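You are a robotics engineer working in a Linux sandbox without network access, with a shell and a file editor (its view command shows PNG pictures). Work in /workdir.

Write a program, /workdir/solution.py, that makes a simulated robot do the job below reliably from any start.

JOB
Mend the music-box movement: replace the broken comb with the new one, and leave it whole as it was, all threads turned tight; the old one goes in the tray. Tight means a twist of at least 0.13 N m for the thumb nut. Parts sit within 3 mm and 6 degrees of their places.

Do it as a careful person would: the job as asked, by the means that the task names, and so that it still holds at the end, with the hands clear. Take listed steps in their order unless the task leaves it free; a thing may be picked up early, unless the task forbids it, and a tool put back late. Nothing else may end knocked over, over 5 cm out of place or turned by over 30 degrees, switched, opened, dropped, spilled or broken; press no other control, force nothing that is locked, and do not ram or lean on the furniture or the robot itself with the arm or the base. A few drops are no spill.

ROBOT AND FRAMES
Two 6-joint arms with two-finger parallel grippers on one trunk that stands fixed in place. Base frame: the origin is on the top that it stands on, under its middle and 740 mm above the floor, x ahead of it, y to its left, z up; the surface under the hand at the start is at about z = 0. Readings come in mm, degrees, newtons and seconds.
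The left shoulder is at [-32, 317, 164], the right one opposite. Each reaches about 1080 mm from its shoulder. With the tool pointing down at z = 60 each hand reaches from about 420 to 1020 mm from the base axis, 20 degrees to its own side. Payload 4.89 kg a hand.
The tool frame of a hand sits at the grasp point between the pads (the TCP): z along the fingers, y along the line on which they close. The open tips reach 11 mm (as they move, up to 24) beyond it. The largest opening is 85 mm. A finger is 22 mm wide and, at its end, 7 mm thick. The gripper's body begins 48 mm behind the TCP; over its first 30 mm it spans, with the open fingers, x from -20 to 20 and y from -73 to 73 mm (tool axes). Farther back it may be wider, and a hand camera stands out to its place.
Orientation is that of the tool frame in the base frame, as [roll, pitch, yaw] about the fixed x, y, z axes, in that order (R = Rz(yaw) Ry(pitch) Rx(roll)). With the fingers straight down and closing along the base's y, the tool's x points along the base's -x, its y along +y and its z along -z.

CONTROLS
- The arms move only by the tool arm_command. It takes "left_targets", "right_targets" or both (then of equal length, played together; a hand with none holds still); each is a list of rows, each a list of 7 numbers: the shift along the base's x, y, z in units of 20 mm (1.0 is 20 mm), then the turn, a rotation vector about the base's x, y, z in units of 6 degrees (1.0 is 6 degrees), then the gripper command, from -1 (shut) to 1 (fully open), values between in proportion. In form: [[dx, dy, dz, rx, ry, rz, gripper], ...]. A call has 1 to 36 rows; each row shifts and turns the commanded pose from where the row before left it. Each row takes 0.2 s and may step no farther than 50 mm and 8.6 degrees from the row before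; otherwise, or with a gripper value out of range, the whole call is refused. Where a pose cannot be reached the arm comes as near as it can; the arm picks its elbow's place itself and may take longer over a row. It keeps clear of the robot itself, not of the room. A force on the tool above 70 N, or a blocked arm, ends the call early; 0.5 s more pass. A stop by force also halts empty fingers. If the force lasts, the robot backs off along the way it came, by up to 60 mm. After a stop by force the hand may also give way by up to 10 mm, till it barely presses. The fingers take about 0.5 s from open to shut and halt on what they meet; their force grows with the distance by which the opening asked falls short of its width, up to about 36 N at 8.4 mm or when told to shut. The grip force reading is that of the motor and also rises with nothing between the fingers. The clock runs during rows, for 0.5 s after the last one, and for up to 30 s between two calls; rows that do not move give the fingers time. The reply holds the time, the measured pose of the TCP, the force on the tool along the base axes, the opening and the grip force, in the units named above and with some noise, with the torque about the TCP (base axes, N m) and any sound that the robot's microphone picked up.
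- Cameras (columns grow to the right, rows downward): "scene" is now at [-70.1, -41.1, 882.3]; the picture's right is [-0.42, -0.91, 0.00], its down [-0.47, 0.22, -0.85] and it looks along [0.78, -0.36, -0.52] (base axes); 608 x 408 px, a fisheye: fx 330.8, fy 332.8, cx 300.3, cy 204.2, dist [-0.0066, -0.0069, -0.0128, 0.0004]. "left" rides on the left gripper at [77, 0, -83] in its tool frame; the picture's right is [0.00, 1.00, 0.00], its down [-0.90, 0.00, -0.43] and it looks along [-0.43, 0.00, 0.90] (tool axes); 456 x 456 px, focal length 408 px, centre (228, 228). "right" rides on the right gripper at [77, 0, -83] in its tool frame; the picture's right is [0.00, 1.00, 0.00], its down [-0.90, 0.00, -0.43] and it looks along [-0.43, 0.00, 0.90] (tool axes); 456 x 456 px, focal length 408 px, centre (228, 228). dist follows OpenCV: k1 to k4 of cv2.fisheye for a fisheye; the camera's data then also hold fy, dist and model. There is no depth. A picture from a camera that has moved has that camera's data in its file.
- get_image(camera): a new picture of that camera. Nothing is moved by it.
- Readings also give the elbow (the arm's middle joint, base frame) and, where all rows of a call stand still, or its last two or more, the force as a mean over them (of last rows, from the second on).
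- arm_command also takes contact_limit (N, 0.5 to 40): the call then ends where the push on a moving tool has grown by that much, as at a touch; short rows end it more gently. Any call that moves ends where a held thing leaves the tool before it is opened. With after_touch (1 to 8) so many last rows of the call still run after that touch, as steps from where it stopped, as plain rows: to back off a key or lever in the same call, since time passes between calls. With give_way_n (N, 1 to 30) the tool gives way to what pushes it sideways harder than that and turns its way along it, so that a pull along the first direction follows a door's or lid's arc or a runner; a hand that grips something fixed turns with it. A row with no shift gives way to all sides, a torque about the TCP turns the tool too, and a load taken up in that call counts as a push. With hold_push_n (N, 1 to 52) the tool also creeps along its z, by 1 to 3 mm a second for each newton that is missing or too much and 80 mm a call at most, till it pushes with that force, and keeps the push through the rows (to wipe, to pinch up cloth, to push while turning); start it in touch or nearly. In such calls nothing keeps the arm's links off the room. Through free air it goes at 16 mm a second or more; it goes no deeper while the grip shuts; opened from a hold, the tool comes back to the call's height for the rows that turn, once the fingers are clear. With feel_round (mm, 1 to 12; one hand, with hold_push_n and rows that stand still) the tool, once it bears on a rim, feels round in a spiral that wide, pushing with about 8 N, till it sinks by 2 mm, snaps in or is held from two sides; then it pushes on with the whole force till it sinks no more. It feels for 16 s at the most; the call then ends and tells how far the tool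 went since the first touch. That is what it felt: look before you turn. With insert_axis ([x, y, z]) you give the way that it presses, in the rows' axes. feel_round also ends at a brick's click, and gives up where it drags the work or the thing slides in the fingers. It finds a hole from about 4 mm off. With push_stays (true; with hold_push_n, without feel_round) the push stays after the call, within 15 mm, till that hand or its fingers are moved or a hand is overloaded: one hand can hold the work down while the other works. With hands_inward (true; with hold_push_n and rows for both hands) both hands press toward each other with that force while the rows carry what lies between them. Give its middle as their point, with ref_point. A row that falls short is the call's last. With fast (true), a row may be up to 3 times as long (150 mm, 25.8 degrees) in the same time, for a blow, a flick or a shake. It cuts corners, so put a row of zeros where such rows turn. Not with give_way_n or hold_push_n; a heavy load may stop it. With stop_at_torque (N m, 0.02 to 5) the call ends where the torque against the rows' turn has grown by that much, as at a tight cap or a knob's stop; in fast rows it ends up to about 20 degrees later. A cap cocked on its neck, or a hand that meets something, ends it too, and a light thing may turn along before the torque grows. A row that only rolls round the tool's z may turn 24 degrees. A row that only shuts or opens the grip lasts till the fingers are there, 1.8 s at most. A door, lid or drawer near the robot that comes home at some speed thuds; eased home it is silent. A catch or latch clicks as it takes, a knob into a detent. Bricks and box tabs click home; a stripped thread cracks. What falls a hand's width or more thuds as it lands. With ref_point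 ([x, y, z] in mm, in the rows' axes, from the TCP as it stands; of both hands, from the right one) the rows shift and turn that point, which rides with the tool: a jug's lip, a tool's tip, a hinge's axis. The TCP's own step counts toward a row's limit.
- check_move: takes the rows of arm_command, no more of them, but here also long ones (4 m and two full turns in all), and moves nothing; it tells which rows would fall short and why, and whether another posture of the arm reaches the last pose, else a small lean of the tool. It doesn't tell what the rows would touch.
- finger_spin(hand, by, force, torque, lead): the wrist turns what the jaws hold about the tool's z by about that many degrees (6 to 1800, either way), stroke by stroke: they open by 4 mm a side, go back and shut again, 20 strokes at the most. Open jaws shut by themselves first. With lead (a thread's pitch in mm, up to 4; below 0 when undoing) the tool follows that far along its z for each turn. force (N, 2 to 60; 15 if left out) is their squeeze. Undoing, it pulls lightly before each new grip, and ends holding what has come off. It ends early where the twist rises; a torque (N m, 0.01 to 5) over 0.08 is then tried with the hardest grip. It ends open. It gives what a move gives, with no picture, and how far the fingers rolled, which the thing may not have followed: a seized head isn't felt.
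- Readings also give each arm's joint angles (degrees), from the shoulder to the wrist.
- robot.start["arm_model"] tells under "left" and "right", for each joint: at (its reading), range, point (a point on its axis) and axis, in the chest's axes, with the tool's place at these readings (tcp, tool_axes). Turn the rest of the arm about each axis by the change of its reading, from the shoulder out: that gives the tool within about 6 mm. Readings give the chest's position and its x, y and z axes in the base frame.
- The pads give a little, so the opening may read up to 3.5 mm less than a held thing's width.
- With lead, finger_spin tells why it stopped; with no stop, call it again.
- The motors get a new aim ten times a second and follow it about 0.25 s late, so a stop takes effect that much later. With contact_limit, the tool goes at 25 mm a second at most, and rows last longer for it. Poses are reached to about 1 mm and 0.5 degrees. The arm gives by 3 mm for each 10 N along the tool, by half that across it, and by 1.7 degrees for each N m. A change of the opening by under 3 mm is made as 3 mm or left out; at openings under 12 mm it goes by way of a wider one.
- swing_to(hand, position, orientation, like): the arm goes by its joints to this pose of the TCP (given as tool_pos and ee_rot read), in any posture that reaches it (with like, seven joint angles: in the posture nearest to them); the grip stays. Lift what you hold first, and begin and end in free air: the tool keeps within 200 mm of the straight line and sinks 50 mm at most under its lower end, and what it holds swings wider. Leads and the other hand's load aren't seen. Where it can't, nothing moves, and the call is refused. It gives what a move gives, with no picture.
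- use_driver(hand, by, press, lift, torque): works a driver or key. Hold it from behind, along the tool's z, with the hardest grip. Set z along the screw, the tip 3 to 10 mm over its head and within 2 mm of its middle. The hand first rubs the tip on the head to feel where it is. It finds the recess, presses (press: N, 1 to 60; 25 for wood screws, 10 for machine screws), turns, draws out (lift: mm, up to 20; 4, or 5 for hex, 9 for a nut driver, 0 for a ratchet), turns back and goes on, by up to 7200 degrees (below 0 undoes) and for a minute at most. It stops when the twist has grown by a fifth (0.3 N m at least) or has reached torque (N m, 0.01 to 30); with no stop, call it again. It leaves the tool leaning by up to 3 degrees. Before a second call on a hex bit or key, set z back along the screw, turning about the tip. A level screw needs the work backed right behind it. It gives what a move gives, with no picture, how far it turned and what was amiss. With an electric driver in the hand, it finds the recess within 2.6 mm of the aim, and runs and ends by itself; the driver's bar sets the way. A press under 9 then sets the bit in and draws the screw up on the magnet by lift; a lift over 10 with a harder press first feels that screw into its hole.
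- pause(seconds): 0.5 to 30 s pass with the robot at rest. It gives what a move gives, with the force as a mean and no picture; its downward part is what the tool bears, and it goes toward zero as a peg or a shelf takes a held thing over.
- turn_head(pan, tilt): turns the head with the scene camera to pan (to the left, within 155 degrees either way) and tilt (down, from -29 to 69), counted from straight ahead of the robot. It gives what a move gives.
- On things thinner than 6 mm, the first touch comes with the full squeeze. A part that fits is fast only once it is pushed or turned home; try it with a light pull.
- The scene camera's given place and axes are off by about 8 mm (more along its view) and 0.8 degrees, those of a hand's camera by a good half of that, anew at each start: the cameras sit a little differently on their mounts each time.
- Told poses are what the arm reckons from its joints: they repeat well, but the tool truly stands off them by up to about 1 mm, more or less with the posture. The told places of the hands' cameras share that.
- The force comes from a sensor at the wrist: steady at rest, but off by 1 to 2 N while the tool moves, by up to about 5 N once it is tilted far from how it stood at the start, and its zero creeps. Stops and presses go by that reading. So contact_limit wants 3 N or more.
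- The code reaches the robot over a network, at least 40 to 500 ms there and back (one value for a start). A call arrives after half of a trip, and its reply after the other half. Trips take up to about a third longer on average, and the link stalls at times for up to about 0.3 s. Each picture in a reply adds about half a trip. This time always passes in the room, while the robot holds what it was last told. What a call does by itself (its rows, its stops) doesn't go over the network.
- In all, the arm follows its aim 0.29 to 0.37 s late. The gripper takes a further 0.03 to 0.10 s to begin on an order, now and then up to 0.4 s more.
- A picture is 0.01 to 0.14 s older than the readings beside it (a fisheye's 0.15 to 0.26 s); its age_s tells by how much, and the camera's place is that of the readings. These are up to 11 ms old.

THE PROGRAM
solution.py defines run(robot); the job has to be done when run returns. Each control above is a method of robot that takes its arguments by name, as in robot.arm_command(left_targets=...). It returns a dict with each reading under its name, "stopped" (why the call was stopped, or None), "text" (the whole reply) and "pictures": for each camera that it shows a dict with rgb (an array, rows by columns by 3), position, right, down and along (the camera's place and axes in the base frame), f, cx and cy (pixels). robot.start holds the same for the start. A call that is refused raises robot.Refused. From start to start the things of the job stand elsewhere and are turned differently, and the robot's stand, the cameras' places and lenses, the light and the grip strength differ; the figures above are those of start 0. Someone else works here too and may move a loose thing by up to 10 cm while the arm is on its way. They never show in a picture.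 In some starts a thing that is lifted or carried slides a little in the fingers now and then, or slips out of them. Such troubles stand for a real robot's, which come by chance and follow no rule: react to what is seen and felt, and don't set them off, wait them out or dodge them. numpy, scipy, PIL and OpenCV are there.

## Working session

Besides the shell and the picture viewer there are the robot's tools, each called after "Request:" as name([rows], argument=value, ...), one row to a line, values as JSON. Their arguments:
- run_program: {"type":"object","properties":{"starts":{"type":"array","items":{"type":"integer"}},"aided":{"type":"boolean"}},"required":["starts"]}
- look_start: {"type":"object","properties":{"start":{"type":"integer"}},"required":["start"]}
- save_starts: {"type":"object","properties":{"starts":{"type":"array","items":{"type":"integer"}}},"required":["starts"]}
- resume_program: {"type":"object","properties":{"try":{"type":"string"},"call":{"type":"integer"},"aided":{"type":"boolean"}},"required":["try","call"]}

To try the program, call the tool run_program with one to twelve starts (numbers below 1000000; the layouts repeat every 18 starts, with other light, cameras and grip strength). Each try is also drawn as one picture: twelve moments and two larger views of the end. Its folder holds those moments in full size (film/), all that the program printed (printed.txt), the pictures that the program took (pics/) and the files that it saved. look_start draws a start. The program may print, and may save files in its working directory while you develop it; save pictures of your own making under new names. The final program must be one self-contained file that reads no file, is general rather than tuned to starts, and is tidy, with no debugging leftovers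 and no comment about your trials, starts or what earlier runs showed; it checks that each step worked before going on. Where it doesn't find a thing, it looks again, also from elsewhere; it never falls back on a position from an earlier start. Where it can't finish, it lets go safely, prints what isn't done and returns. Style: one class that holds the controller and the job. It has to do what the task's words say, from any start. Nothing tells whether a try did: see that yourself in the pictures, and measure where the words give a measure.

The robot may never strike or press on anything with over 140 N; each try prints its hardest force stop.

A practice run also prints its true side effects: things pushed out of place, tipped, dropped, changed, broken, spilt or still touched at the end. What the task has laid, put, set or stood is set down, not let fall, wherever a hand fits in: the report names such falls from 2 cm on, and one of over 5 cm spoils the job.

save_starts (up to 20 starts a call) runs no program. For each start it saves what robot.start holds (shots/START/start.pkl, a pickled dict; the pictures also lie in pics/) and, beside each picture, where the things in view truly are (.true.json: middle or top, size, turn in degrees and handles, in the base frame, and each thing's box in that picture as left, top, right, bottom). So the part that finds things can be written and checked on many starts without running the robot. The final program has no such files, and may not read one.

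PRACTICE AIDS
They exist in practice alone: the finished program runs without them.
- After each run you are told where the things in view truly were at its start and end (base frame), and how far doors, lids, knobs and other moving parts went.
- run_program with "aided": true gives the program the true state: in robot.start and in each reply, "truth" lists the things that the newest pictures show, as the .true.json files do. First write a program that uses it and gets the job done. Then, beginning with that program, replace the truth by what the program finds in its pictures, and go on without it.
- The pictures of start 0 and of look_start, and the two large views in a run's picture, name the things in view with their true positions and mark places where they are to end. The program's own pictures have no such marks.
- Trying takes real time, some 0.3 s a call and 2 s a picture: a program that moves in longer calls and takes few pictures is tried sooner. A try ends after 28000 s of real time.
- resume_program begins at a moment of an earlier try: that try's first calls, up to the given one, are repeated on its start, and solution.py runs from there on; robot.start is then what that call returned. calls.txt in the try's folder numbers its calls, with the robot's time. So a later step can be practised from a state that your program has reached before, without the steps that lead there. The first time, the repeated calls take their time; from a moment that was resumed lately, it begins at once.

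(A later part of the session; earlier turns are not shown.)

```bash
cd /workdir/dev && cat p1_*.py p2_*.py
```

```text
"""Replaces the broken comb of a music-box movement, with the right arm and its hand camera.

Lengths are in mm and angles in degrees; poses are 4 x 4 matrices in the base frame. A part's own
frame lies in the middle of its underside (a comb's: between its holes, with y toward its teeth).
"""
from itertools import product
from types import SimpleNamespace

import cv2
import numpy as np
from scipy.linalg import eigvalsh
from scipy.ndimage import gaussian_filter1d
from scipy.optimize import least_squares
from scipy.spatial.transform import Rotation


class CombRepair:
    """The controller and the job."""

    # Colour contrasts, as weights on the relative change of red, green and blue across an edge.
    BRIGHT = np.array([0.4, 0.5, 0.1])
    BRASS = np.array([0.3, 0.7, -1.0])
    STEEL = np.array([-0.9, -0.6, 1.6])
    GREY = np.array([-1.2, -0.6, 1.4])
    RED = np.array([1.0, -1.0, 0.0])

    ARM_AXIS = np.array([60.0, -420.0])
    FRONT = np.array([550.0, -400.0])
    OPEN = 85.0
    EMPTY = 6.0
    STUDS = ((-47.0, -28.0), (7.0, -28.0))
    STUD_TOP = 61.0
    # The movement as blocks (x and y from and to, top): base, plate, comb seat, cylinder, barrel, governor, studs.
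    WORKS = ((-100, 100, -70, 70, 22), (-80, 80, -50, 50, 26), (-63, 23, -40, -17, 36), (-73, 37, 9, 31, 46),
             (-65, 30, 13, 27, 52), (42, 74, 8, 40, 48), (49, 67, -34, -16, 36), (50, 66, -30, -20, 56),
             (-49, -45, -30, -26, 61), (5, 9, -30, -26, 61))
    WALLS = ((-63, -58, -46, 46, 22), (58, 63, -46, 46, 22), (-63, 63, -46, -41, 22), (-63, 63, 41, 46, 22))  # the tray
    PITCH = 0.8
    TWIST = 0.2
    PERCHES = (22, 33, 44, 55)  # the heights at which a part that fell onto the movement is looked for
    CELL = 4.0
    SURE, LIKELY = 0.58, 0.45

    def __init__(self, robot):
        self.robot = robot
        self.reading = robot.start
        self.jaws = self.OPEN
        self.nominal_mount = self.mount = self.frame(77, 0, -83, pitch=-25.5) @ self.frame(yaw=90)
        self.held = None
        self.map_x, self.map_y = np.arange(260, 1000, self.CELL), np.arange(-760, -60, self.CELL)
        self.heights = None
        self.table_levels = [0.0]

        def thing(name, shape, xs, ys, height, period, **more):
            """period: the turn after which it looks the same; room: the half sides of what is kept free for it;
            solid: what of it hides other things; levels: the heights at which it may lie;
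            tilts: pitch and roll of other attitudes that it may fall into."""
            box = self.corners(xs, ys, (0, height))
            values = dict(name=name, shape=shape, hull=box, solid=box, blocks=[(*xs, *ys, height)], period=period,
                          room=(xs[1], ys[1]), levels=(0,), tilts=(), pose=None, lost=False, home=None, seated=False,
                          hold=None)
            return SimpleNamespace(**{**values, **more})

        def part(*looks, home, slack, entry, rests, grips, seated=True, **more):
            """home: its place on the movement, with slack all round; entry: how far over it the guides begin;
            rests: between which heights over it a hand is stopped that has put the part on."""
            return thing(*looks, home=self.frame(*home), slack=slack, entry=entry, rests=rests, grips=grips,
                         grip=grips[0], grasp=None, failed=[], seated=seated, **more)

        def grip(point, yaw, depth, width, jaws, spare=3.5, slide=0):
            """The pads close on point, depth beyond the TCP, from jaws to width; where there is little room,
            the hand may stay spare mm higher or slide mm aside."""
            return SimpleNamespace(point=point, yaw=yaw, depth=depth, width=width, jaws=jaws, spare=spare, slide=slide)

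        self.movement = thing("movement", self.movement_model, (-100, 100), (-70, 70), 69, 360, blocks=self.WORKS)
        self.tray = thing("tray", self.tray_model, (-63, 63), (-46, 46), 22, 180, blocks=self.WALLS)
        self.cover = part("dust cover", self.cover_model, (-85, 85), (-55, 55), 78, 180, home=(0, 0, 22), slack=3.2,
                          entry=4, rests=(-3, 2.3), grips=[grip((0, 0, 71), 0, 14.5, 24, 50)],
                          solid=self.corners((-12, 12), (-12, 12), (62, 78)), tilts=((12, 0), (0, 20)),
                          blocks=((-85, 85, -55, 55, 57), (-12, 12, -12, 12, 78)))
        rims = np.vstack([self.ring(radius, z) for radius, z in ((7, 0), (11, 6), (11, 16))])
        self.nuts = [part("thumb nut", self.nut_model, (-11, 11), (-11, 11), 16, 0, home=(x, y, 53), slack=1.5,
                          entry=8, rests=(2.5, 6.5), turned=0, hull=rims, tilts=((56, 0), (90, 0), (140, 0), (180, 0)),
                          grips=[grip((0, 0, 11), 0, 15.5, 22, jaws, 9, 5) for jaws in (36, 28)])
                     for x, y in self.STUDS]
        self.bar = part("clamp bar", self.bar_model, (-40, 40), (-8, 8), 9, 180, home=(-20, -28, 44), slack=2,
                        entry=17, rests=(-3, 10), tilts=((18, 0), (0, 45), (0, 90)),
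                        grips=[grip((0, 0, 4.5), 0, 21.5, 16, 28, 4.5, 22), grip((0, 0, 4.5), 90, 10.5, 80, 85, 3.5, 6)])
        self.old_comb, self.new_comb = (
            part(name, shape, (-42, 42), (-11, 34), 8, 360, home=(-20, -28, 36), slack=2, entry=25, rests=(-3, 18),
                 grips=[grip((0, 8, 4), 90, 9, 84, 85, 3.5, 12)], seated=seated, room=(75, 36), levels=(0, 12),
                 tilts=((15, 0), (-15, 0), (0, 28), (0, -28)))
            for name, shape, seated in (("old comb", self.old_comb_model, True), ("new comb", self.comb_model, False)))
        self.things = [self.movement, self.tray, self.cover, *self.nuts, self.bar, self.old_comb, self.new_comb]

    # ---------------------------------------------------------------- geometry

    @staticmethod
    def frame(x=0.0, y=0.0, z=0.0, yaw=0.0, pitch=0.0, roll=0.0):
        pose = np.eye(4)
        pose[:3, :3] = Rotation.from_euler("xyz", [roll, pitch, yaw], degrees=True).as_matrix()
        pose[:3, 3] = x, y, z
        return pose

    @classmethod
    def downward(cls, x=0.0, y=0.0, z=0.0, yaw=0.0, lean=0.0):
        """A tool pose with the fingers down; at yaw 0 the camera is on the robot's side."""
        return cls.frame(x, y, z, yaw) @ cls.frame(pitch=180 + lean)

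    @staticmethod
    def apply(pose, points):
        return np.asarray(points, float) @ pose[:3, :3].T + pose[:3, 3]

    @staticmethod
    def nudged(pose, change):
        """The pose shifted, and turned about its origin, by six numbers."""
        pose = pose.copy()
        pose[:3, :3] = Rotation.from_rotvec(change[3:6], degrees=True).as_matrix() @ pose[:3, :3]
        pose[:3, 3] += change[:3]
        return pose

    @staticmethod
    def gap(start, end):
        """The shift and the rotation vector from one pose to another, in the base's axes."""
        turn = Rotation.from_matrix(end[:3, :3] @ start[:3, :3].T).as_rotvec(degrees=True)
        return end[:3, 3] - start[:3, 3], turn

    @staticmethod
    def yaw_of(pose):
        return np.degrees(np.arctan2(-pose[0, 1], pose[1, 1]))

    @staticmethod
    def tilt_of(pose):
        return np.degrees(np.arccos(np.clip(pose[2, 2], -1, 1)))

    @staticmethod
    def at_height(pose, z):
        pose = pose.copy()
        pose[2, 3] = z
        return pose

    @classmethod
    def backed(cls, tool, distance):
        """A tool pose drawn back along the fingers."""
        return tool @ cls.frame(z=-distance)

    @staticmethod
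    def corners(xs, ys, zs):
        return np.array([(x, y, z) for x in xs for y in ys for z in zs], float)

    @staticmethod
    def ring(radius, z):
        angle = np.radians(np.arange(0, 360, 15))
        return np.stack([radius * np.cos(angle), radius * np.sin(angle), z + 0 * angle], 1)

    @staticmethod
    def tip_reach(opening):
        """How far the finger tips lie beyond the TCP."""
        return np.interp(opening, [0, 15, 30, 45, 60, 73, 85], [24.7, 24.9, 24.4, 22.7, 19.8, 16.2, 11.6])

    @classmethod
    def hand_points(cls, width, jaws):
        """Points on what the finger tips sweep as they close from jaws to width, and on the fingers' links,
        the gripper's body, the camera and the wrist."""
        half, tip = jaws / 2, cls.tip_reach(jaws)
        sides = np.linspace(width / 2 + 1, half + 7, 5)
        return np.vstack([cls.corners(np.linspace(-11, 11, 7), np.r_[-sides, sides], [cls.tip_reach(width)]),
                          cls.corners((-11, 0, 11), (-half - 19, half + 19), [tip - 20]),
                          cls.corners((-15, 0, 15), (-half - 32, half + 32), [tip - 48]),
                          cls.corners((-20, 0, 20), (-70, -35, 0, 35, 70), [-48]),
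                          cls.corners((65, 100), (-22, 22), [-60]),
                          *(cls.ring(50, z)[::2] for z in range(-120, -310, -30))])

    # ---------------------------------------------------------------- edge models
    # A model has one row for each point on an edge: the point, the edge's direction, the way out of
    # the shape, the colour contrast of the inside against the outside, and a weight.

    @staticmethod
    def segment(start, end, out, colour, weight=1.0, step=2.0):
        start, end = np.array(start, float), np.array(end, float)
        length = np.linalg.norm(end - start)
        share = np.linspace(0, 1, int(length / step) + 2)[:, None]
        rest = np.r_[(end - start) / length, out, colour, weight]
        return np.hstack([start + share * (end - start), np.tile(rest, (len(share), 1))])

    @staticmethod
    def circle(centre, radius, colour, weight=1.0, count=24, middle=0.0, span=360.0):
        angle = np.radians(middle + span * ((np.arange(count) + 0.5) / count - 0.5))
        out = np.stack([np.cos(angle), np.sin(angle), 0 * angle], 1)
        rest = np.tile(np.r_[colour, weight], (count, 1))
        return np.hstack([centre + radius * out, np.cross([0, 0, 1], out), out, rest])

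    @classmethod
    def outline(cls, xs, ys, z, colour, weight=1.0, step=2.0, inset=2.0, eye=None, foot=0.0):
        """A rectangle at height z; with eye, the silhouette of a block that stands on foot."""
        sides = []
        for sign, x, y in zip((-1, 1), xs, ys):
            level = foot if eye is not None and sign * (eye[0] - x) > 0 else z
            sides.append(cls.segment((x, ys[0] + inset, level), (x, ys[1] - inset, level),
                                     (sign, 0, 0), colour, weight, step))
            level = foot if eye is not None and sign * (eye[1] - y) > 0 else z
            sides.append(cls.segment((xs[0] + inset, y, level), (xs[1] - inset, y, level),
                                     (0, sign, 0), colour, weight, step))
        return np.vstack(sides)

    @classmethod
    def cylinder(cls, eye, radius, zs, colour, weight=1.0, count=28):
        """The silhouette of a cylinder round the z axis."""
        bearing = np.degrees(np.arctan2(eye[1], eye[0]))
        facing = 2 * np.degrees(np.arccos(radius / max(radius, np.hypot(eye[0], eye[1]))))
        edges = []
        for sign, z in zip((-1, 1), zs):
            middle, span = (bearing + 180, 360 - facing) if sign * (eye[2] - z) > 0 else (bearing, facing)
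            edges.append(cls.circle((0, 0, z), radius, colour, weight, int(count * span / 360), middle, span))
            edges[-1][:, 8] = sign
            if abs(eye[2]) < 1.5 * np.hypot(eye[0], eye[1]):
                out = cls.frame(yaw=bearing + sign * facing / 2)[:3, 0]
                ends = [radius * out + (0, 0, level) for level in (zs[0] + 1, zs[1] - 1)]
                edges.append(cls.segment(*ends, out, colour, weight))
        return np.vstack(edges)

    @staticmethod
    def beside(model, eye, radius, zs):
        """The rows of a model that are seen neither before nor behind a cylinder round the z axis."""
        sight = eye - model[:, :3]
        sight /= np.linalg.norm(sight, axis=1, keepdims=True)
        x, y, z = (model[:, :3] + np.arange(-25, 25, 0.5)[:, None, None] * sight).T
        return model[~((np.hypot(x, y) < radius) & (z > zs[0]) & (z < zs[1])).any(1)]

    @classmethod
    def fingers_model(cls, opening):
        half, tip, dark = opening / 2, cls.tip_reach(opening), np.array([-1.0, 0, 0])
        edges = []
        for s in (-1, 1):
            pad, back = s * half, s * (half + 6.42)
            edges += [cls.segment((11, back, tip - 4), (11, back, tip - 11), (0, s, 0), dark, step=1),
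                      cls.segment((9.42, pad + 2 * s, tip - 1.58), (9.42, pad + 5 * s, tip - 1.58),
                                  (0, 0, 1), dark, step=0.5),
                      cls.segment((6, pad, tip - 0.23), (-6, pad, tip - 0.23), (0, -s, 0), dark, step=1),
                      cls.segment((-11, pad, tip - 6), (-11, pad, tip - 34), (0, -s, 0), dark, step=1)]
            if opening < 70:
                edges.append(cls.segment((-11, pad + 0.6 * s, tip - 37.65), (-11, pad + 1.2 * s, tip - 37.65),
                                         (0, 0, -1), dark, step=0.5))
        return np.vstack(edges)

    @staticmethod
    def unhidden(model, eye):
        """The rows of a model in the movement's frame that the cylinder and the spring barrel do not hide."""
        points = model[:, :3]
        x, y, _ = (points + (eye - points) * ((48 - points[:, 2]) / (eye[2] - points[:, 2]))[:, None]).T
        return model[~((abs(x + 20) < 48) & (abs(y - 20) < 19) | (np.hypot(x - 58, y - 24) < 20))]

    def plate_model(self, eye):
        plate = self.outline((-79.4, 79.4), (-49.5, 49.5), 26, self.BRIGHT + self.BRASS / 2, 1, 3, 4, eye, 23.5)
        return self.unhidden(plate, eye)

    def movement_model(self, eye):
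        """From near by, the plate alone: the rounded edges of the base are less exact."""
        if eye[2] < 290:
            return self.plate_model(eye)
        base = self.outline((-99.2, 99.2), (-69.3, 69.3), 20, -self.BRIGHT - self.BRASS / 2, 0.3, 5, 6, eye, 3)
        barrel = self.circle((58, 24, 48), 17.8, self.STEEL, 0.3, 40)
        return np.vstack([self.plate_model(eye), self.unhidden(base, eye), barrel])

    def stud_tip(self, eye, x, y, z):
        return self.circle((x, y, z - 0.7), 2.35, self.STEEL, 1.5, 7, np.degrees(np.arctan2(y - eye[1], x - eye[0])), 110)

    def stud_model(self, eye, x, y, foot):
        bearing = np.arctan2(y - eye[1], x - eye[0])
        edges = [self.stud_tip(eye, x, y, self.STUD_TOP)]
        for s in (-1, 1):
            out = s * np.array([-np.sin(bearing), np.cos(bearing), 0])
            edges.append(self.segment((x, y, foot + 2) + 2.45 * out, (x, y, self.STUD_TOP - 1.5) + 2.45 * out,
                                      out, self.STEEL, step=0.9))
        return np.vstack(edges)

    def holes(self, z, filled):
        return [] if filled else [self.circle((x, 0, z), 3.1, -self.BRIGHT, count=18) for x in (-27, 27)]

    def comb_model(self, eye):
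        outline = self.outline((-41.75, 41.75), (-10.9, 34.1), 8, self.STEEL)
        return np.vstack([outline, *self.holes(8, self.new_comb.seated)])

    def old_comb_model(self, eye):
        rust = self.RED - self.BRASS / 2 - self.BRIGHT / 2
        ends = [self.segment((s * 41.5, -9, 8), (s * 41.5, 12, 8), (s, 0, 0), rust, step=0.8) for s in (-1, 1)]
        back = self.segment((-40, -11, 8 * (eye[1] > -11)), (40, -11, 8 * (eye[1] > -11)), (0, -1, 0), rust)
        return np.vstack([*ends, back, *self.holes(8, self.old_comb.seated)])

    def bar_model(self, eye):
        """The face that is uppermost. In its place its ends are lost against the plate, and the studs stand in."""
        colour = self.BRASS + self.BRIGHT / 2
        if abs(eye[1]) > 1.2 * eye[2]:
            side = self.outline((-39.7, 39.7), (0.1, 8.9), 8 * np.sign(eye[1]), colour)
            return side[:, [0, 2, 1, 3, 5, 4, 6, 8, 7, 9, 10, 11, 12]]
        edges = [self.segment((-38, s * 7.9, 9), (38, s * 7.9, 9), (0, s, 0), colour) for s in (-1, 1)]
        if self.bar.seated:
            return np.vstack(edges + [self.stud_tip(eye, x, 0, self.STUD_TOP - self.bar.home[2, 3]) for x in (-27, 27)])
        edges += [self.segment((s * 39.7, -6, 9), (s * 39.7, 6, 9), (s, 0, 0), colour, step=1)
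                  for s in (-1, 1) if s * eye[0] < 45]
        return np.vstack(edges + self.holes(9, False))

    def nut_model(self, eye):
        """From near above, the bore alone: it is sharp against any background."""
        bore = self.circle((0, 0, 16 * (eye[2] > 0)), 2.56, -self.BRIGHT, count=20)
        aside = np.hypot(eye[0], eye[1])
        if aside < eye[2] < 160:
            return bore
        head, collar = (10.35, (7, 16)), (6.6, (0.3, 7))
        edges = [self.beside(self.cylinder(eye, *one, self.BRASS + self.BRIGHT / 2, 0.4), eye, *other)
                 for one, other in ((head, collar), (collar, head))]
        return np.vstack(edges + [bore] * int(abs(eye[2]) > 0.7 * aside))

    def cover_model(self, eye):
        walls = self.outline((-83.5, 83.5), (-53.5, 53.5), 54.5, self.GREY, step=3, inset=8)
        knob = self.cylinder(eye, 11.6, (65.2, 76.2), self.BRASS, count=44)
        return np.vstack([walls[(walls[:, 6] == 0) | (eye[2] > 280)], knob])

    def tray_model(self, eye):
        return self.outline((-63, 63), (-45.3, 45.3), 18.3, self.RED, step=3, inset=12, eye=eye, foot=1)
```

```bash
cd /workdir/dev && cat p3_*.py p4_*.py
```

```text
    # ---------------------------------------------------------------- pictures

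    def snap(self):
        """A picture from the hand's camera at rest, with the tool's pose and a mask of what is in view."""
        picture = self.robot.get_image(camera="right")["pictures"]["right"]
        axes = Rotation.from_matrix(np.array([picture[k] for k in ("right", "down", "along")]).T)
        tool = self.tool
        tool[:3, :3] = axes.as_matrix() @ self.nominal_mount[:3, :3].T
        view = SimpleNamespace(rgb=picture["rgb"].astype(np.float32), f=picture["f"], tool=tool,
                               centre=np.array([picture["cx"], picture["cy"]]) - 0.5, opening=self.opening)
        self.mask_hand(view)
        return view

    def project(self, view, points):
        local = self.apply(np.linalg.inv(view.tool @ self.mount), points)
        return local[..., :2] / np.maximum(local[..., 2:], 1) * view.f + view.centre

    def eye_in(self, view, pose):
        return (np.linalg.inv(pose) @ view.tool @ self.mount)[:3, 3]

    def ground(self, view, pixel, z):
        """The point at height z that a pixel shows."""
        camera = view.tool @ self.mount
        sight = camera[:3, :3] @ np.r_[(pixel - view.centre) / view.f, 1]
        return camera[:3, 3] + sight * (z - camera[2, 3]) / sight[2]

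    def blank(self, view, points):
        """Takes the convex hull of these points out of the view's mask."""
        cv2.fillConvexPoly(view.seen, cv2.convexHull(self.project(view, points).round().astype(np.int32)), 0)

    def mask_hand(self, view):
        view.seen = np.zeros(view.rgb.shape[:2], np.uint8)
        view.seen[3:-3, 3:-3] = 1
        half, tip = view.opening / 2, self.tip_reach(view.opening)
        blocks = ((11.6, half - 0.6, half + 7.5, tip - 39, tip + 0.3), (11, half + 2, half + 19, tip - 55, tip - 11),
                  (19, half + 2, 80, -55, tip - 42))
        for depth, inner, outer, top, end in blocks:
            for s in (-1, 1):
                self.blank(view, self.apply(view.tool, self.corners((-depth, depth), (s * inner, s * outer), (top, end))))

    @staticmethod
    def sample(image, pixels):
        return cv2.remap(image, pixels.astype(np.float32), None, cv2.INTER_LINEAR, borderMode=cv2.BORDER_REPLICATE)

    @staticmethod
    def normals(along, out):
        """The unit vectors in a plane that are square to along and on the side of out."""
        normal = along[:, ::-1] * [1, -1] / (np.linalg.norm(along, axis=1, keepdims=True) + 1e-9)
        return normal * np.where((normal * out).sum(1) < 0, -1, 1)[:, None]

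    def edges(self, view, model, pose, reach):
        """Looks for each point's edge within reach pixels. Gives the edges' places and outward normals,
        whether each was found, and whether it is in view."""
        pixel = self.project(view, self.apply(pose, model[:, :3]))
        along, out = (self.project(view, self.apply(pose, model[:, :3] + model[:, k:k + 3] / 10)) - pixel for k in (3, 6))
        normal = self.normals(along, out)
        steps = np.arange(-reach - 3, reach + 3.1, 0.5)
        line = pixel[:, None] + steps[:, None] * normal[:, None]
        profile = sum(self.sample(view.rgb, line + normal[:, None, ::-1] * [k, -k]) for k in (-1, 0, 1)) / 3
        slope = -2 * gaussian_filter1d(profile, 1.6, axis=1, order=1) / (profile.mean(1, keepdims=True) + 8)
        response = (slope * model[:, None, 9:12]).sum(2)
        peak = (response * np.exp(-0.5 * (steps / (1.5 * reach)) ** 2))[:, 6:-6].argmax(1) + 6
        before, top, after = (response[np.arange(len(peak)), peak + k] for k in (-1, 0, 1))
        offset = steps[peak] + np.clip(0.25 * (before - after) / np.minimum(before - 2 * top + after, -1e-6), -1, 1)
        seen = self.sample(view.seen, pixel[None])[0] > 0
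        return pixel + offset[:, None] * normal, normal, seen & (top > 0.025) & (abs(offset) < reach + 0.4), seen

    def fit(self, views, shape, guess, spread, reaches=(6, 4, 3)):
        """Refines a pose on a shape's edges; spread tells how far each of its six numbers may be off.
        Gives the pose and the share of the edges in view that agree with it, in the worst direction."""
        change, spread = np.zeros(6), np.array(spread, float)
        free = spread > 0
        tolerance = 0.7 + 0.45 * views[0].f / np.linalg.norm(self.eye_in(views[0], guess))
        for reach in reaches:
            pose = self.nudged(guess, change)
            pairs = [(view, shape(self.eye_in(view, pose))) for view in views]
            place, normal, found, seen = map(np.concatenate, zip(*(self.edges(*pair, pose, reach) for pair in pairs)))
            rows = np.vstack([model for _, model in pairs])

            def misses(values):
                change[free] = values
                trial = self.nudged(guess, change)
                pixel = np.vstack([self.project(view, self.apply(trial, model[:, :3])) for view, model in pairs])
                return ((pixel - place) * normal).sum(1)

            def cost(values):
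                miss, scale = misses(values), max(reach / 3, 0.8 * tolerance)
                soft = np.sign(miss) * np.sqrt(np.log1p((miss / scale) ** 2)) * scale
                return np.r_[soft * rows[:, 12] * found, values / spread[free]]

            miss = misses(least_squares(cost, change[free], method="lm", max_nfev=150).x)
        pose, agree = self.nudged(guess, change), found & (abs(miss) < tolerance)
        worst = eigvalsh(normal[agree].T @ normal[agree], normal[seen].T @ normal[seen] + np.eye(2) / 2)[0]
        return pose, min(worst, agree.sum() / (0.35 * len(rows) / len(views)))

    def overhead(self, view, z, xs, ys):
        """The logarithm of the picture as it lies on the plane at height z, and what of it is in view."""
        x, y = np.meshgrid(xs, ys)
        pixel = self.project(view, np.stack([x, y, np.full_like(x, z)], -1))
        blur = max(0.6, 0.5 * (xs[1] - xs[0]) * view.f / ((view.tool @ self.mount)[2, 3] - z))
        return np.log(self.sample(cv2.GaussianBlur(view.rgb, (0, 0), blur), pixel) + 8), self.sample(view.seen, pixel) > 0

    def cast(self, view, points, z):
        """Where these points are seen on the plane at height z."""
        eye = (view.tool @ self.mount)[:3, 3]
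        return (eye + (points - eye) * (z - eye[2]) / (points[:, 2:] - eye[2]))[:, :2]

    def contrasts(self, view, z, xs, ys, colours):
        """For each colour contrast, the field of its edges on the plane at height z; strong ones count alike."""
        image, seen = self.overhead(view, z, xs, ys)
        seen = cv2.erode(seen.astype(np.uint8), np.ones((3, 3)))
        image = cv2.GaussianBlur(image, (0, 0), 1.0)
        slopes = np.stack([cv2.Sobel(image, cv2.CV_32F, *order) / -8 for order in ((1, 0), (0, 1))], 2)
        fields = [slopes @ colour.astype(np.float32) for colour in colours]
        return [field * seen[..., None] / (np.linalg.norm(field, axis=2, keepdims=True) + 0.04) for field in fields]

    def seek(self, views, shape, poses, radius):
        """Slides a shape's edges over the pictures, by up to radius from each of these poses at one place.
        Gives for each how well they match at best, and where."""
        models = [[shape(self.eye_in(view, pose)) for view in views] for pose in poses]
        points = np.vstack([self.apply(pose, model[0][:, :3]) for pose, model in zip(poses, models)])
        middle = points.mean(0)
        size = np.linalg.norm(points - middle, axis=1).max()
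        cell = max(1, size / 30, radius / 200)
        half = int(1.2 * size / cell) + 2
        ticks = np.arange(-half - int(radius / cell), half + int(radius / cell) + 1) * cell
        colours = np.unique(models[0][0][:, 9:12], axis=0)
        fields = [self.contrasts(view, middle[2], middle[0] + ticks, middle[1] + ticks, colours) for view in views]
        results = []
        for pose, per_view in zip(poses, models):
            score = 0
            for view, model, per_colour in zip(views, per_view, fields):
                place, along, out = (self.cast(view, self.apply(pose, model[:, :3] + step), middle[2])
                                     for step in (0, model[:, 3:6] / 10, model[:, 6:9] / 10))
                normal = self.normals(along - place, out - place)
                column, row = np.clip(((place - middle[:2]) / cell).round().astype(int).T + half, 0, 2 * half)
                for colour, field in zip(colours, per_colour):
                    kernel = np.zeros((2 * half + 1, 2 * half + 1, 2), np.float32)
                    np.add.at(kernel, (row, column), normal * (model[:, 9:12] == colour).all(1, keepdims=True))
                    score = score + cv2.matchTemplate(field, kernel, cv2.TM_CCORR) / len(model)
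            row, column = np.unravel_index(score.argmax(), score.shape)
            results.append((score.max(), self.nudged(pose, [ticks[half + column], ticks[half + row], 0, 0, 0, 0])))
        return results

    def fit_mount(self, views):
        """Finds how the camera sits on the hand from pictures of the fingers at several openings.
        Gives the share of their edges that agree."""
        models = [self.fingers_model(view.opening) for view in views]
        self.mount = self.nominal_mount
        ticks = np.arange(-14, 14.1, 0.8)
        shifts, score = self.corners(ticks, ticks, np.arange(-12, 12.1, 2)) @ self.mount[:3, :3].T, 0
        for view, model in zip(views, models):
            view.seen[3:-3, 3:-3] = 1
            normal = self.edges(view, model, view.tool, 1)[1][::3]
            image = cv2.GaussianBlur(np.log(view.rgb[..., 0] + 8), (0, 0), 2)
            slope = np.stack([cv2.Sobel(image, cv2.CV_32F, *order) for order in ((1, 0), (0, 1))], 2)
            points = model[None, ::3, :3] - shifts[:, None]
            pixel = self.project(view, self.apply(view.tool, points))
            score = score + np.sqrt(np.clip((self.sample(slope, pixel) * normal).sum(2), 0, None)).sum(1)
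        change = np.r_[shifts[score.argmax()], 0, 0, 0, 0]
        for reach in (5, 3, 2):
            self.mount = self.nudged(self.nominal_mount, change)
            found = [self.edges(view, model, view.tool, reach) for view, model in zip(views, models)]

            def misses(values):
                self.mount = self.nudged(self.nominal_mount, values)
                parts = [(((self.project(view, self.apply(view.tool, model[:, :3])) - place) * normal).sum(1)
                          + values[6])[good] for view, model, (place, normal, good, _) in zip(views, models, found)]
                return np.concatenate(parts + [values[3:] * [1, 1, 1, 2]])

            change = least_squares(misses, change, loss="soft_l1", f_scale=0.3).x
        return (abs(misses(change)[:-4]) < 0.8).sum() / sum(edges[3].sum() for edges in found)

    # ---------------------------------------------------------------- motion

    @property
    def tool(self):
        roll, pitch, yaw = self.reading["right_ee_rot"]
        return self.frame(*self.reading["right_tool_pos"], yaw, pitch, roll)

    @property
    def opening(self):
        return self.reading["right_opening"]

    @property
    def clear_height(self):
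        """The height of the TCP at which the hand and its load pass over everything of the job."""
        if self.held is self.cover or self.cover.pose is None:
            return 170.0
        return max(118.0, self.cover.pose[2, 3] + 113)

    def play(self, steps, rest=1, **options):
        """Plays steps (a shift and a turn each), then rests. Tells whether nothing stopped the hand."""
        steps = np.array([*steps, *np.zeros((rest, 6))]) / [20, 20, 20, 6, 6, 6]
        rows = np.column_stack([steps, np.full(len(steps), self.jaws / 42.5 - 1)]).tolist()
        for first in range(0, len(rows), 36):
            self.reading = self.robot.arm_command(right_targets=rows[first:first + 36], **options)
            if self.held and (self.opening < self.EMPTY or "left the tool" in str(self.reading["stopped"])):
                self.lose_hold()
            if self.reading["stopped"]:
                return False
        return True

    def is_at(self, target):
        shift, turn = self.gap(self.tool, target)
        return np.linalg.norm(shift) < 4 and np.linalg.norm(turn) < 2.5

    def glide(self, target, pace, **options):
        """Goes straight toward a pose by pace mm a row. Tells whether nothing stopped the hand."""
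        for _ in range(2):
            shift, turn = self.gap(self.tool, target)
            count = int(max(np.linalg.norm(shift) / pace, np.linalg.norm(turn) / 8)) + 1
            if not self.play([np.r_[shift, turn] / count] * count, **options):
                return False
            if self.is_at(target):
                break
        return True

    def move(self, target):
        if not self.glide(target, 20 if self.held else 35):
            raise RuntimeError(f"the hand was stopped: {self.reading['stopped']}")

    def feel(self, target, pace=1.5, limit=4):
        """Goes slowly toward a pose till it touches. Gives the way that was left."""
        self.glide(target, pace, contact_limit=limit)
        return self.gap(self.tool, target)[0] @ target[:3, 2]

    def lower(self, target):
        """Goes to a pose near the work that is expected to be free."""
        if not self.glide(target, 5, contact_limit=6):
            raise RuntimeError("something is in the hand's way")
        if not self.is_at(target):
            raise RuntimeError("the hand does not reach its aim")

    def rise(self):
        tool = self.tool
        if tool[2, 3] < self.clear_height - 3:
            self.move(self.backed(tool, (tool[2, 3] - self.clear_height) / tool[2, 2]))

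    def travel(self, target):
        """Goes up, and over to the clear height above a pose, or to the pose itself if it is higher."""
        self.rise()
        target = self.backed(target, max(0, (target[2, 3] - self.clear_height) / target[2, 2]))
        now, then = self.yaw_of(self.tool), self.yaw_of(target)
        if abs(then - now) > 150:
            self.move(self.downward(*self.tool[:3, 3], (now + then) / 2))
        self.move(target)

    def settle(self, target):
        """Works off the last tenths of a millimetre; the detour carries them through the arm's dead band."""
        for _ in range(3):
            shift, turn = self.gap(self.tool, target)
            askew = np.linalg.norm(turn) > 0.6 or abs(turn[2]) > 0.35
            if np.hypot(*shift[:2]) < 0.45 and not askew:
                return
            detour = np.array([0, 0, 1.5, 0, 0, 0.7 * askew])
            if not self.play([np.r_[shift, turn * askew] + detour, -detour], rest=2):
                raise RuntimeError(f"the hand was stopped: {self.reading['stopped']}")

    def set_jaws(self, opening):
        self.jaws = opening
        self.play([], rest=3)

    def shoulder_turn(self, x, y):
        """The reading of the arm's first joint with the fingers down at this place."""
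        x, y = x - self.ARM_AXIS[0], y - self.ARM_AXIS[1]
        return np.degrees(np.arctan2(y, x) - np.arcsin(np.minimum(1, 133 / np.hypot(x, y))))

    def wrist_turn(self, tool):
        """The reading that the wrist's last joint needs for this pose."""
        return self.shoulder_turn(*tool[:2, 3]) - self.yaw_of(tool)

    def reaching(self, point, yaw=0.0):
        """A tool pose at a point with the fingers down, or leaning outward as far as the distance calls for."""
        x, y = point[:2] - self.ARM_AXIS
        bearing, lean = np.degrees(np.arctan2(y, x)), np.clip((np.hypot(x, y) - 875) / 4.5, 0, 35)
        return self.frame(*point, bearing, -lean) @ self.downward(yaw=yaw - bearing)
```

```bash
cd /workdir/dev && cat p5_*.py
```

```text
    # ---------------------------------------------------------------- finding things

    @property
    def table_z(self):
        """The table's height as the arm reckons it."""
        return np.median(self.table_levels)

    def look(self):
        """A picture with the load of the hand masked out."""
        view = self.snap()
        view.with_load = view.seen.copy()
        if self.held:
            self.blank(view, self.apply(view.tool @ self.held.hold, self.held.solid * 1.05))
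        return view

    def survey_poses(self, y):
        return [self.downward(454, y, 392, lean=25.5), self.downward(674, y, 392, lean=25.5),
                self.downward(740, y + 20, 340)]

    def survey(self, poses):
        views = []
        for pose in poses:
            self.travel(pose)
            views.append(self.look())
        return views

    def orbit(self, thing, point):
        """Pictures of a place from three sides, taken nearer to the movement where something stands in the way."""
        inward = (self.movement.pose[:2, 3] if self.movement.pose is not None else self.FRONT) - point[:2]
        centres = [np.r_[point[:2] + share * inward, 140 + 3.5 * thing.room[0] ** 0.8] for share in np.arange(0, 1, 0.1)]
        centre = next((c for c in centres if not self.clashes(thing, c + self.ring(125, 20)).any()), centres[-1])
        return self.survey(self.frame(*centre, yaw) @ self.downward(x=-18) for yaw in (-100, 0, 100))

    def trim_mount(self):
        """Takes out the tilt of the camera that the fingers leave open: from all sides, the movement has to be
        seen at one place."""
        views = self.orbit(self.movement, self.movement.pose[:3, 3])
        fits = [self.fit([view], self.plate_model, self.movement.pose, (5, 5, 0, 0, 0, 3), (10, 6, 4, 3)) for view in views]
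        if min(quality for _, quality in fits) > self.SURE:
            terms = np.vstack([np.hstack([view.tool[:2, :2], np.eye(2)]) for view in views])
            error = np.linalg.lstsq(terms, np.concatenate([pose[:2, 3] for pose, _ in fits]), rcond=None)[0]
            pitch, roll = np.degrees(error[:2] / (views[0].tool[2, 3] - 41)) * [-1, 1]
            self.mount = self.frame(z=15, pitch=pitch, roll=roll) @ self.frame(z=-15) @ self.mount

    def attitudes(self, thing, point, level):
        """The ways in which a thing may lie at a place: flat and, if it has been handled, askew."""
        for pitch, roll in [(0, 0), *thing.tilts * (thing.hold is not None)]:
            for yaw in range(0, 360 if pitch % 180 or roll else max(thing.period, 1), 5 if thing.period else 24):
                pose = self.frame(0, 0, 0, yaw, pitch, roll)
                hull = self.apply(pose, thing.hull)
                pose[:3, 3] = *(point[:2] - hull.mean(0)[:2]), self.table_z + level - hull[:, 2].min()
                yield pose

    def match(self, views, thing, point=None):
        """Searches pictures for a thing: together round a point, or else each one all over the table.
        Gives the poses found with their qualities, best first."""
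        for view, other in product(views, self.others(thing)):
            if other.home is not None and (not other.seated or other.period == thing.period == 0):
                self.blank(view, self.apply(other.pose, other.solid))
        if point is None:
            areas = [([view], self.ground(view, view.centre, 0), 0.6 * (view.tool @ self.mount)[2, 3]) for view in views]
        else:
            areas = [(views, point, 105)]
        perches = self.PERCHES if point is not None and thing.hold is not None else ()
        found = []
        for (group, centre, radius), level in product(areas, thing.levels + perches):
            seeds = self.seek(group, thing.shape, list(self.attitudes(thing, centre, level)), radius)
            for _, guess in sorted(seeds, key=lambda seed: -seed[0])[:4]:
                if level in thing.levels:
                    found.append(self.fit(views, thing.shape, guess, (5, 5, 0, 0, 0, 15), (8, 5, 3)))
                if perches:
                    pose, quality = self.fit(views, thing.shape, guess, (4, 4, 6, 12, 12, 12), (12, 8, 5, 4, 3))
                    found.append((self.rested(thing, pose), quality - 0.08))
        middles = np.array([self.middle(thing, pose) for pose, _ in found])
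        buried = (self.tops(thing, middles) > middles[:, 2] + 8) & (thing.hold is not None)
        return sorted(((pose, quality * (not bad)) for (pose, quality), bad in zip(found, buried)), key=lambda item: -item[1])

    def rested(self, thing, pose):
        """A pose that is nearly one of lying flat on the table, made exactly so."""
        for z in self.table_z + np.array(thing.levels):
            if self.tilt_of(pose) < 4 and abs(pose[2, 3] - z) < 6:
                return self.frame(*pose[:2, 3], z, self.yaw_of(pose))
        return pose

    def middle(self, thing, pose):
        return self.apply(pose, thing.hull).mean(0)

    def leads(self, thing):
        """The places at which to look for a thing: where it was, what looks like it from far, and the movement."""
        if thing.pose is not None:
            yield self.middle(thing, thing.pose)
        for y, x in ((-400, -20), (-330, 50), (-480, -60)):
            found = [self.middle(thing, pose) for pose, _ in self.match(self.survey(self.survey_poses(y)), thing)]
            yield found[0]
            if thing.hold is not None:
                yield self.apply(self.movement.pose, (x, 10, 0))
            yield next((point for point in found if np.linalg.norm(point - found[0]) > 60), found[0])

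    def update(self, thing, pose):
        thing.pose = pose
        if thing is self.movement:
            for part in self.things:
                if part.seated:
                    part.pose = pose @ part.home

    def search(self, thing):
        """Looks for a thing in its place, then follows each lead till it is seen clearly from right above."""
        if thing.hold is not None and self.sits(thing):
            return
        self.jaws = self.jaws if self.held else self.OPEN
        for point in self.leads(thing):
            for _ in range(2):
                pose, quality = self.match(self.orbit(thing, point), thing, point)[0]
                aside, point = self.middle(thing, pose) - point, self.middle(thing, pose)
                if quality < 0.3 or np.hypot(*aside[:2]) < 30:
                    break
            if quality > self.LIKELY:
                self.update(thing, pose)
                thing.seated, thing.lost = thing.home is not None and self.at_home(thing, pose), False
                return
        raise LookupError(f"the {thing.name} is not to be seen")

    def at_home(self, thing, pose):
        """Whether a part at this pose is in its place; a nut may be anywhere along its stud's thread."""
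        offset = np.linalg.inv(self.movement.pose @ thing.home) @ pose
        if thing.period:
            turn = (self.yaw_of(offset) + thing.period / 2) % thing.period - thing.period / 2
        else:
            turn, offset[2, 3] = 0, offset[2, 3] - np.clip(offset[2, 3], -2, thing.rests[1])
        return np.linalg.norm(offset[:3, 3]) < thing.slack and max(abs(turn), self.tilt_of(offset)) < 3

    def sits(self, thing):
        """Whether a picture from above shows a part in its place; if not, it is marked as lost."""
        last, thing.seated = thing.pose, True
        self.update(self.movement, self.movement.pose)
        view = self.find(self.movement, lambda: self.choose_grip(thing))
        spread = (2, 2, 0, 0, 0, 2) if thing.period else (0.5, 0.5, 5, 0, 0, 0)
        pose, quality = self.fit([view], thing.shape, thing.pose, spread, (9, 6, 4, 3))
        thing.seated = quality > self.SURE and self.at_home(thing, pose)
        thing.pose, thing.lost = pose if thing.seated else last, not thing.seated
        return thing.seated

    def lies_free(self, thing):
        return thing.pose[2, 3] < 15 and self.tilt_of(thing.pose) < 3

    def refine(self, view, thing, reaches=(6, 4, 3)):
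        """Measures a thing's pose in a near picture. Tells whether it is there, and else marks it as lost.
        Of a part that lies askew, one picture tells less than is known."""
        if not self.lies_free(thing):
            return True
        pose, quality = self.fit([view], thing.shape, thing.pose, (5, 5, 0, 0, 0, 5), reaches)
        thing.lost = quality < self.SURE
        if not thing.lost:
            self.update(thing, self.gauge(view, pose) if thing is self.movement else pose)
        return not thing.lost

    def gauge(self, view, pose):
        """Makes the movement's pose more exact: its height by all pictures so far, its place by the bare studs."""
        def shape(eye):
            studs = [self.stud_model(eye, *stud, 53 if self.bar.seated else 44)
                     for stud, nut in zip(self.STUDS, self.nuts)
                     if not nut.seated and (self.bar.seated or not self.new_comb.seated)]
            return np.vstack([self.plate_model(eye), *studs])

        free, quality = self.fit([view], self.plate_model, pose, (2, 2, 2, 0, 0, 2), (4, 3))
        if quality > 0.9:
            self.table_levels.append(free[2, 3])
        return self.fit([view], shape, self.at_height(pose, self.table_z), (2, 2, 0, 0, 0, 2), (4, 3))[0]

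    def find(self, thing, vantage):
        """Measures a thing from above the tool pose that vantage() gives, and follows it if it was moved.
        Gives the picture."""
        for _ in range(3):
            if thing.lost:
                self.search(thing)
            self.travel(vantage())
            view = self.look()
            if self.refine(view, thing, (12, 7, 4, 3)):
                return view
        raise RuntimeError(f"the {thing.name} is not found")

    def measure_hold(self, view):
        """Where the load lies in the hand if it is as deep and as level as it was taken, and how well that fits."""
        view = SimpleNamespace(**{**vars(view), "seen": view.with_load})
        pose, quality = self.fit([view], self.held.shape, view.tool @ self.held.hold, (2, 2, 0, 0, 0, 2))
        return np.linalg.inv(view.tool) @ pose, quality

    def tray_is_filled(self):
        """Whether a comb's worth of the tray's floor is not red."""
        self.find(self.tray, lambda: self.backed(self.reaching(self.tray.pose[:3, 3]), 150))
        view = self.look()
        points = self.apply(self.tray.pose, self.corners(range(-54, 55, 2), range(-36, 37, 2), [18]))
        pixels = self.project(view, points)[None]
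        red = np.log(self.sample(view.rgb, pixels) + 8) @ [1, -2, 1]
        red = red[self.sample(view.seen, pixels) > 0]
        return 0.15 < (red < np.percentile(red, 80) - 0.35).mean()

    # ---------------------------------------------------------------- room on the table

    def map_table(self, views):
        """Notes which cells of the map are bare table; all else counts as rising steeply."""
        maps = [self.overhead(view, 0, self.map_x, self.map_y) for view in views]
        maps = [(image, cv2.erode(seen.astype(np.uint8), np.ones((9, 9))) > 0) for image, seen in maps]
        hues = [cv2.medianBlur(image[..., 0] - image[..., 2], 3) for image, _ in maps]
        wood = np.median(np.concatenate([hue[seen] for hue, (_, seen) in zip(hues, maps)]))
        other = np.any([seen & (abs(hue - wood - 0.03) > 0.1) for hue, (_, seen) in zip(hues, maps)], axis=0)
        unknown = other | ~np.any([seen for _, seen in maps], axis=0)
        self.heights = np.minimum(3 * self.CELL * cv2.distanceTransform(unknown.astype(np.uint8), cv2.DIST_L2, 5), 270)

    def cells(self, points):
        """The map's rows and columns at these points."""
        return tuple(np.clip(((points[:, k] - ticks[0]) / self.CELL).round().astype(int), 0, len(ticks) - 1)
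                     for k, ticks in ((1, self.map_y), (0, self.map_x)))

    def footprint(self, pose, half_sides):
        """The cells of the map that a rectangle covers."""
        x, y = np.meshgrid(self.map_x, self.map_y)
        flat = self.frame(*pose[:2, 3], 0, self.yaw_of(pose))
        local = self.apply(np.linalg.inv(flat), np.stack([x, y, 0 * x], 2))
        return (abs(local[..., :2]) <= np.add(half_sides, self.CELL / 2)).all(2)

    def others(self, thing):
        return [other for other in self.things if other is not thing and other.pose is not None]

    def free_spot(self, thing):
        """A pose on the table for a thing, near the movement and with space for the hand all round its room."""
        free, room = self.heights == 0, thing.room
        for other in self.others(thing):
            if not other.seated:
                free &= ~self.footprint(other.pose, other.room)
        space = cv2.distanceTransform(free.astype(np.uint8), cv2.DIST_L2, 5) * self.CELL
        x, y = np.meshgrid(self.map_x, self.map_y)
        near = self.apply(self.movement.pose, thing.home[:3, 3]) if self.movement.pose is not None else self.FRONT
        reach = np.hypot(x - self.ARM_AXIS[0], y - self.ARM_AXIS[1])
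        cost = (np.hypot(x - near[0], y - near[1]) + 20 * np.maximum(0, abs(reach - 560) - 240)
                + 8 * np.maximum(0, -28 - self.shoulder_turn(x, y)))
        wanted = 25 if max(room) > 50 else 45
        options = []
        for yaw in (0, 30, -30, 60, -60, 90) if room[0] != room[1] else (0,):
            shape = self.footprint(self.frame(self.map_x[30], self.map_y[30], 0, yaw), room)[:61, :61]
            clearance = cv2.erode(space, shape.astype(np.uint8), borderValue=0)
            costs = np.where(clearance < 4, np.inf, cost + np.maximum(0, wanted - clearance) ** 2 + abs(yaw) / 3)
            cell = costs.argmin()
            options.append((costs.flat[cell], x.flat[cell], y.flat[cell], yaw))
        cost, x, y, yaw = min(options)
        if not np.isfinite(cost):
            raise RuntimeError(f"there is no room on the table for the {thing.name}")
        return self.frame(x, y, self.table_z, yaw)

    def leaning_spot(self, thing, lean):
        """A tool pose low over the table at which the leaning hand has room, and its load after it."""
        hand = self.hand_points(thing.grip.width, thing.grip.jaws)
        ground = np.vstack([self.ring(share * (max(thing.room) + 35), 0) for share in (0.3, 0.65, 1)])

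        def cost(tool):
            points = np.vstack([self.apply(tool, hand), ground + [*tool[:2, 3], 0]])
            return self.clashes(thing, points).sum() + np.linalg.norm(tool[:2, 3] - self.FRONT) / 20

        places = product(range(420, 661, 30), range(-570, -269, 30), (0, -20, 20, -40, 40))
        return min((self.downward(x, y, 20, yaw, lean) for x, y, yaw in places), key=cost)

    def tops(self, thing, points):
        """The height at each of these points of the known things round a thing."""
        tops = np.zeros(len(points))
        for other in self.others(thing):
            x, y, _ = self.apply(np.linalg.inv(other.pose), points).T
            for x0, x1, y0, y1, top in other.blocks:
                inside = (x > x0 - 1.5) & (x < x1 + 1.5) & (y > y0 - 1.5) & (y < y1 + 1.5)
                tops[inside] = np.maximum(tops[inside], other.pose[2, 3] + top)
        return tops

    def clashes(self, thing, points):
        """How deep each of these points lies in what stands round a thing."""
        mapped = cv2.dilate(self.heights, np.ones((2, 2)))[self.cells(points)]
        return np.clip(np.maximum(mapped, self.tops(thing, points)) - points[:, 2] - 0.5, 0, 30)
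```

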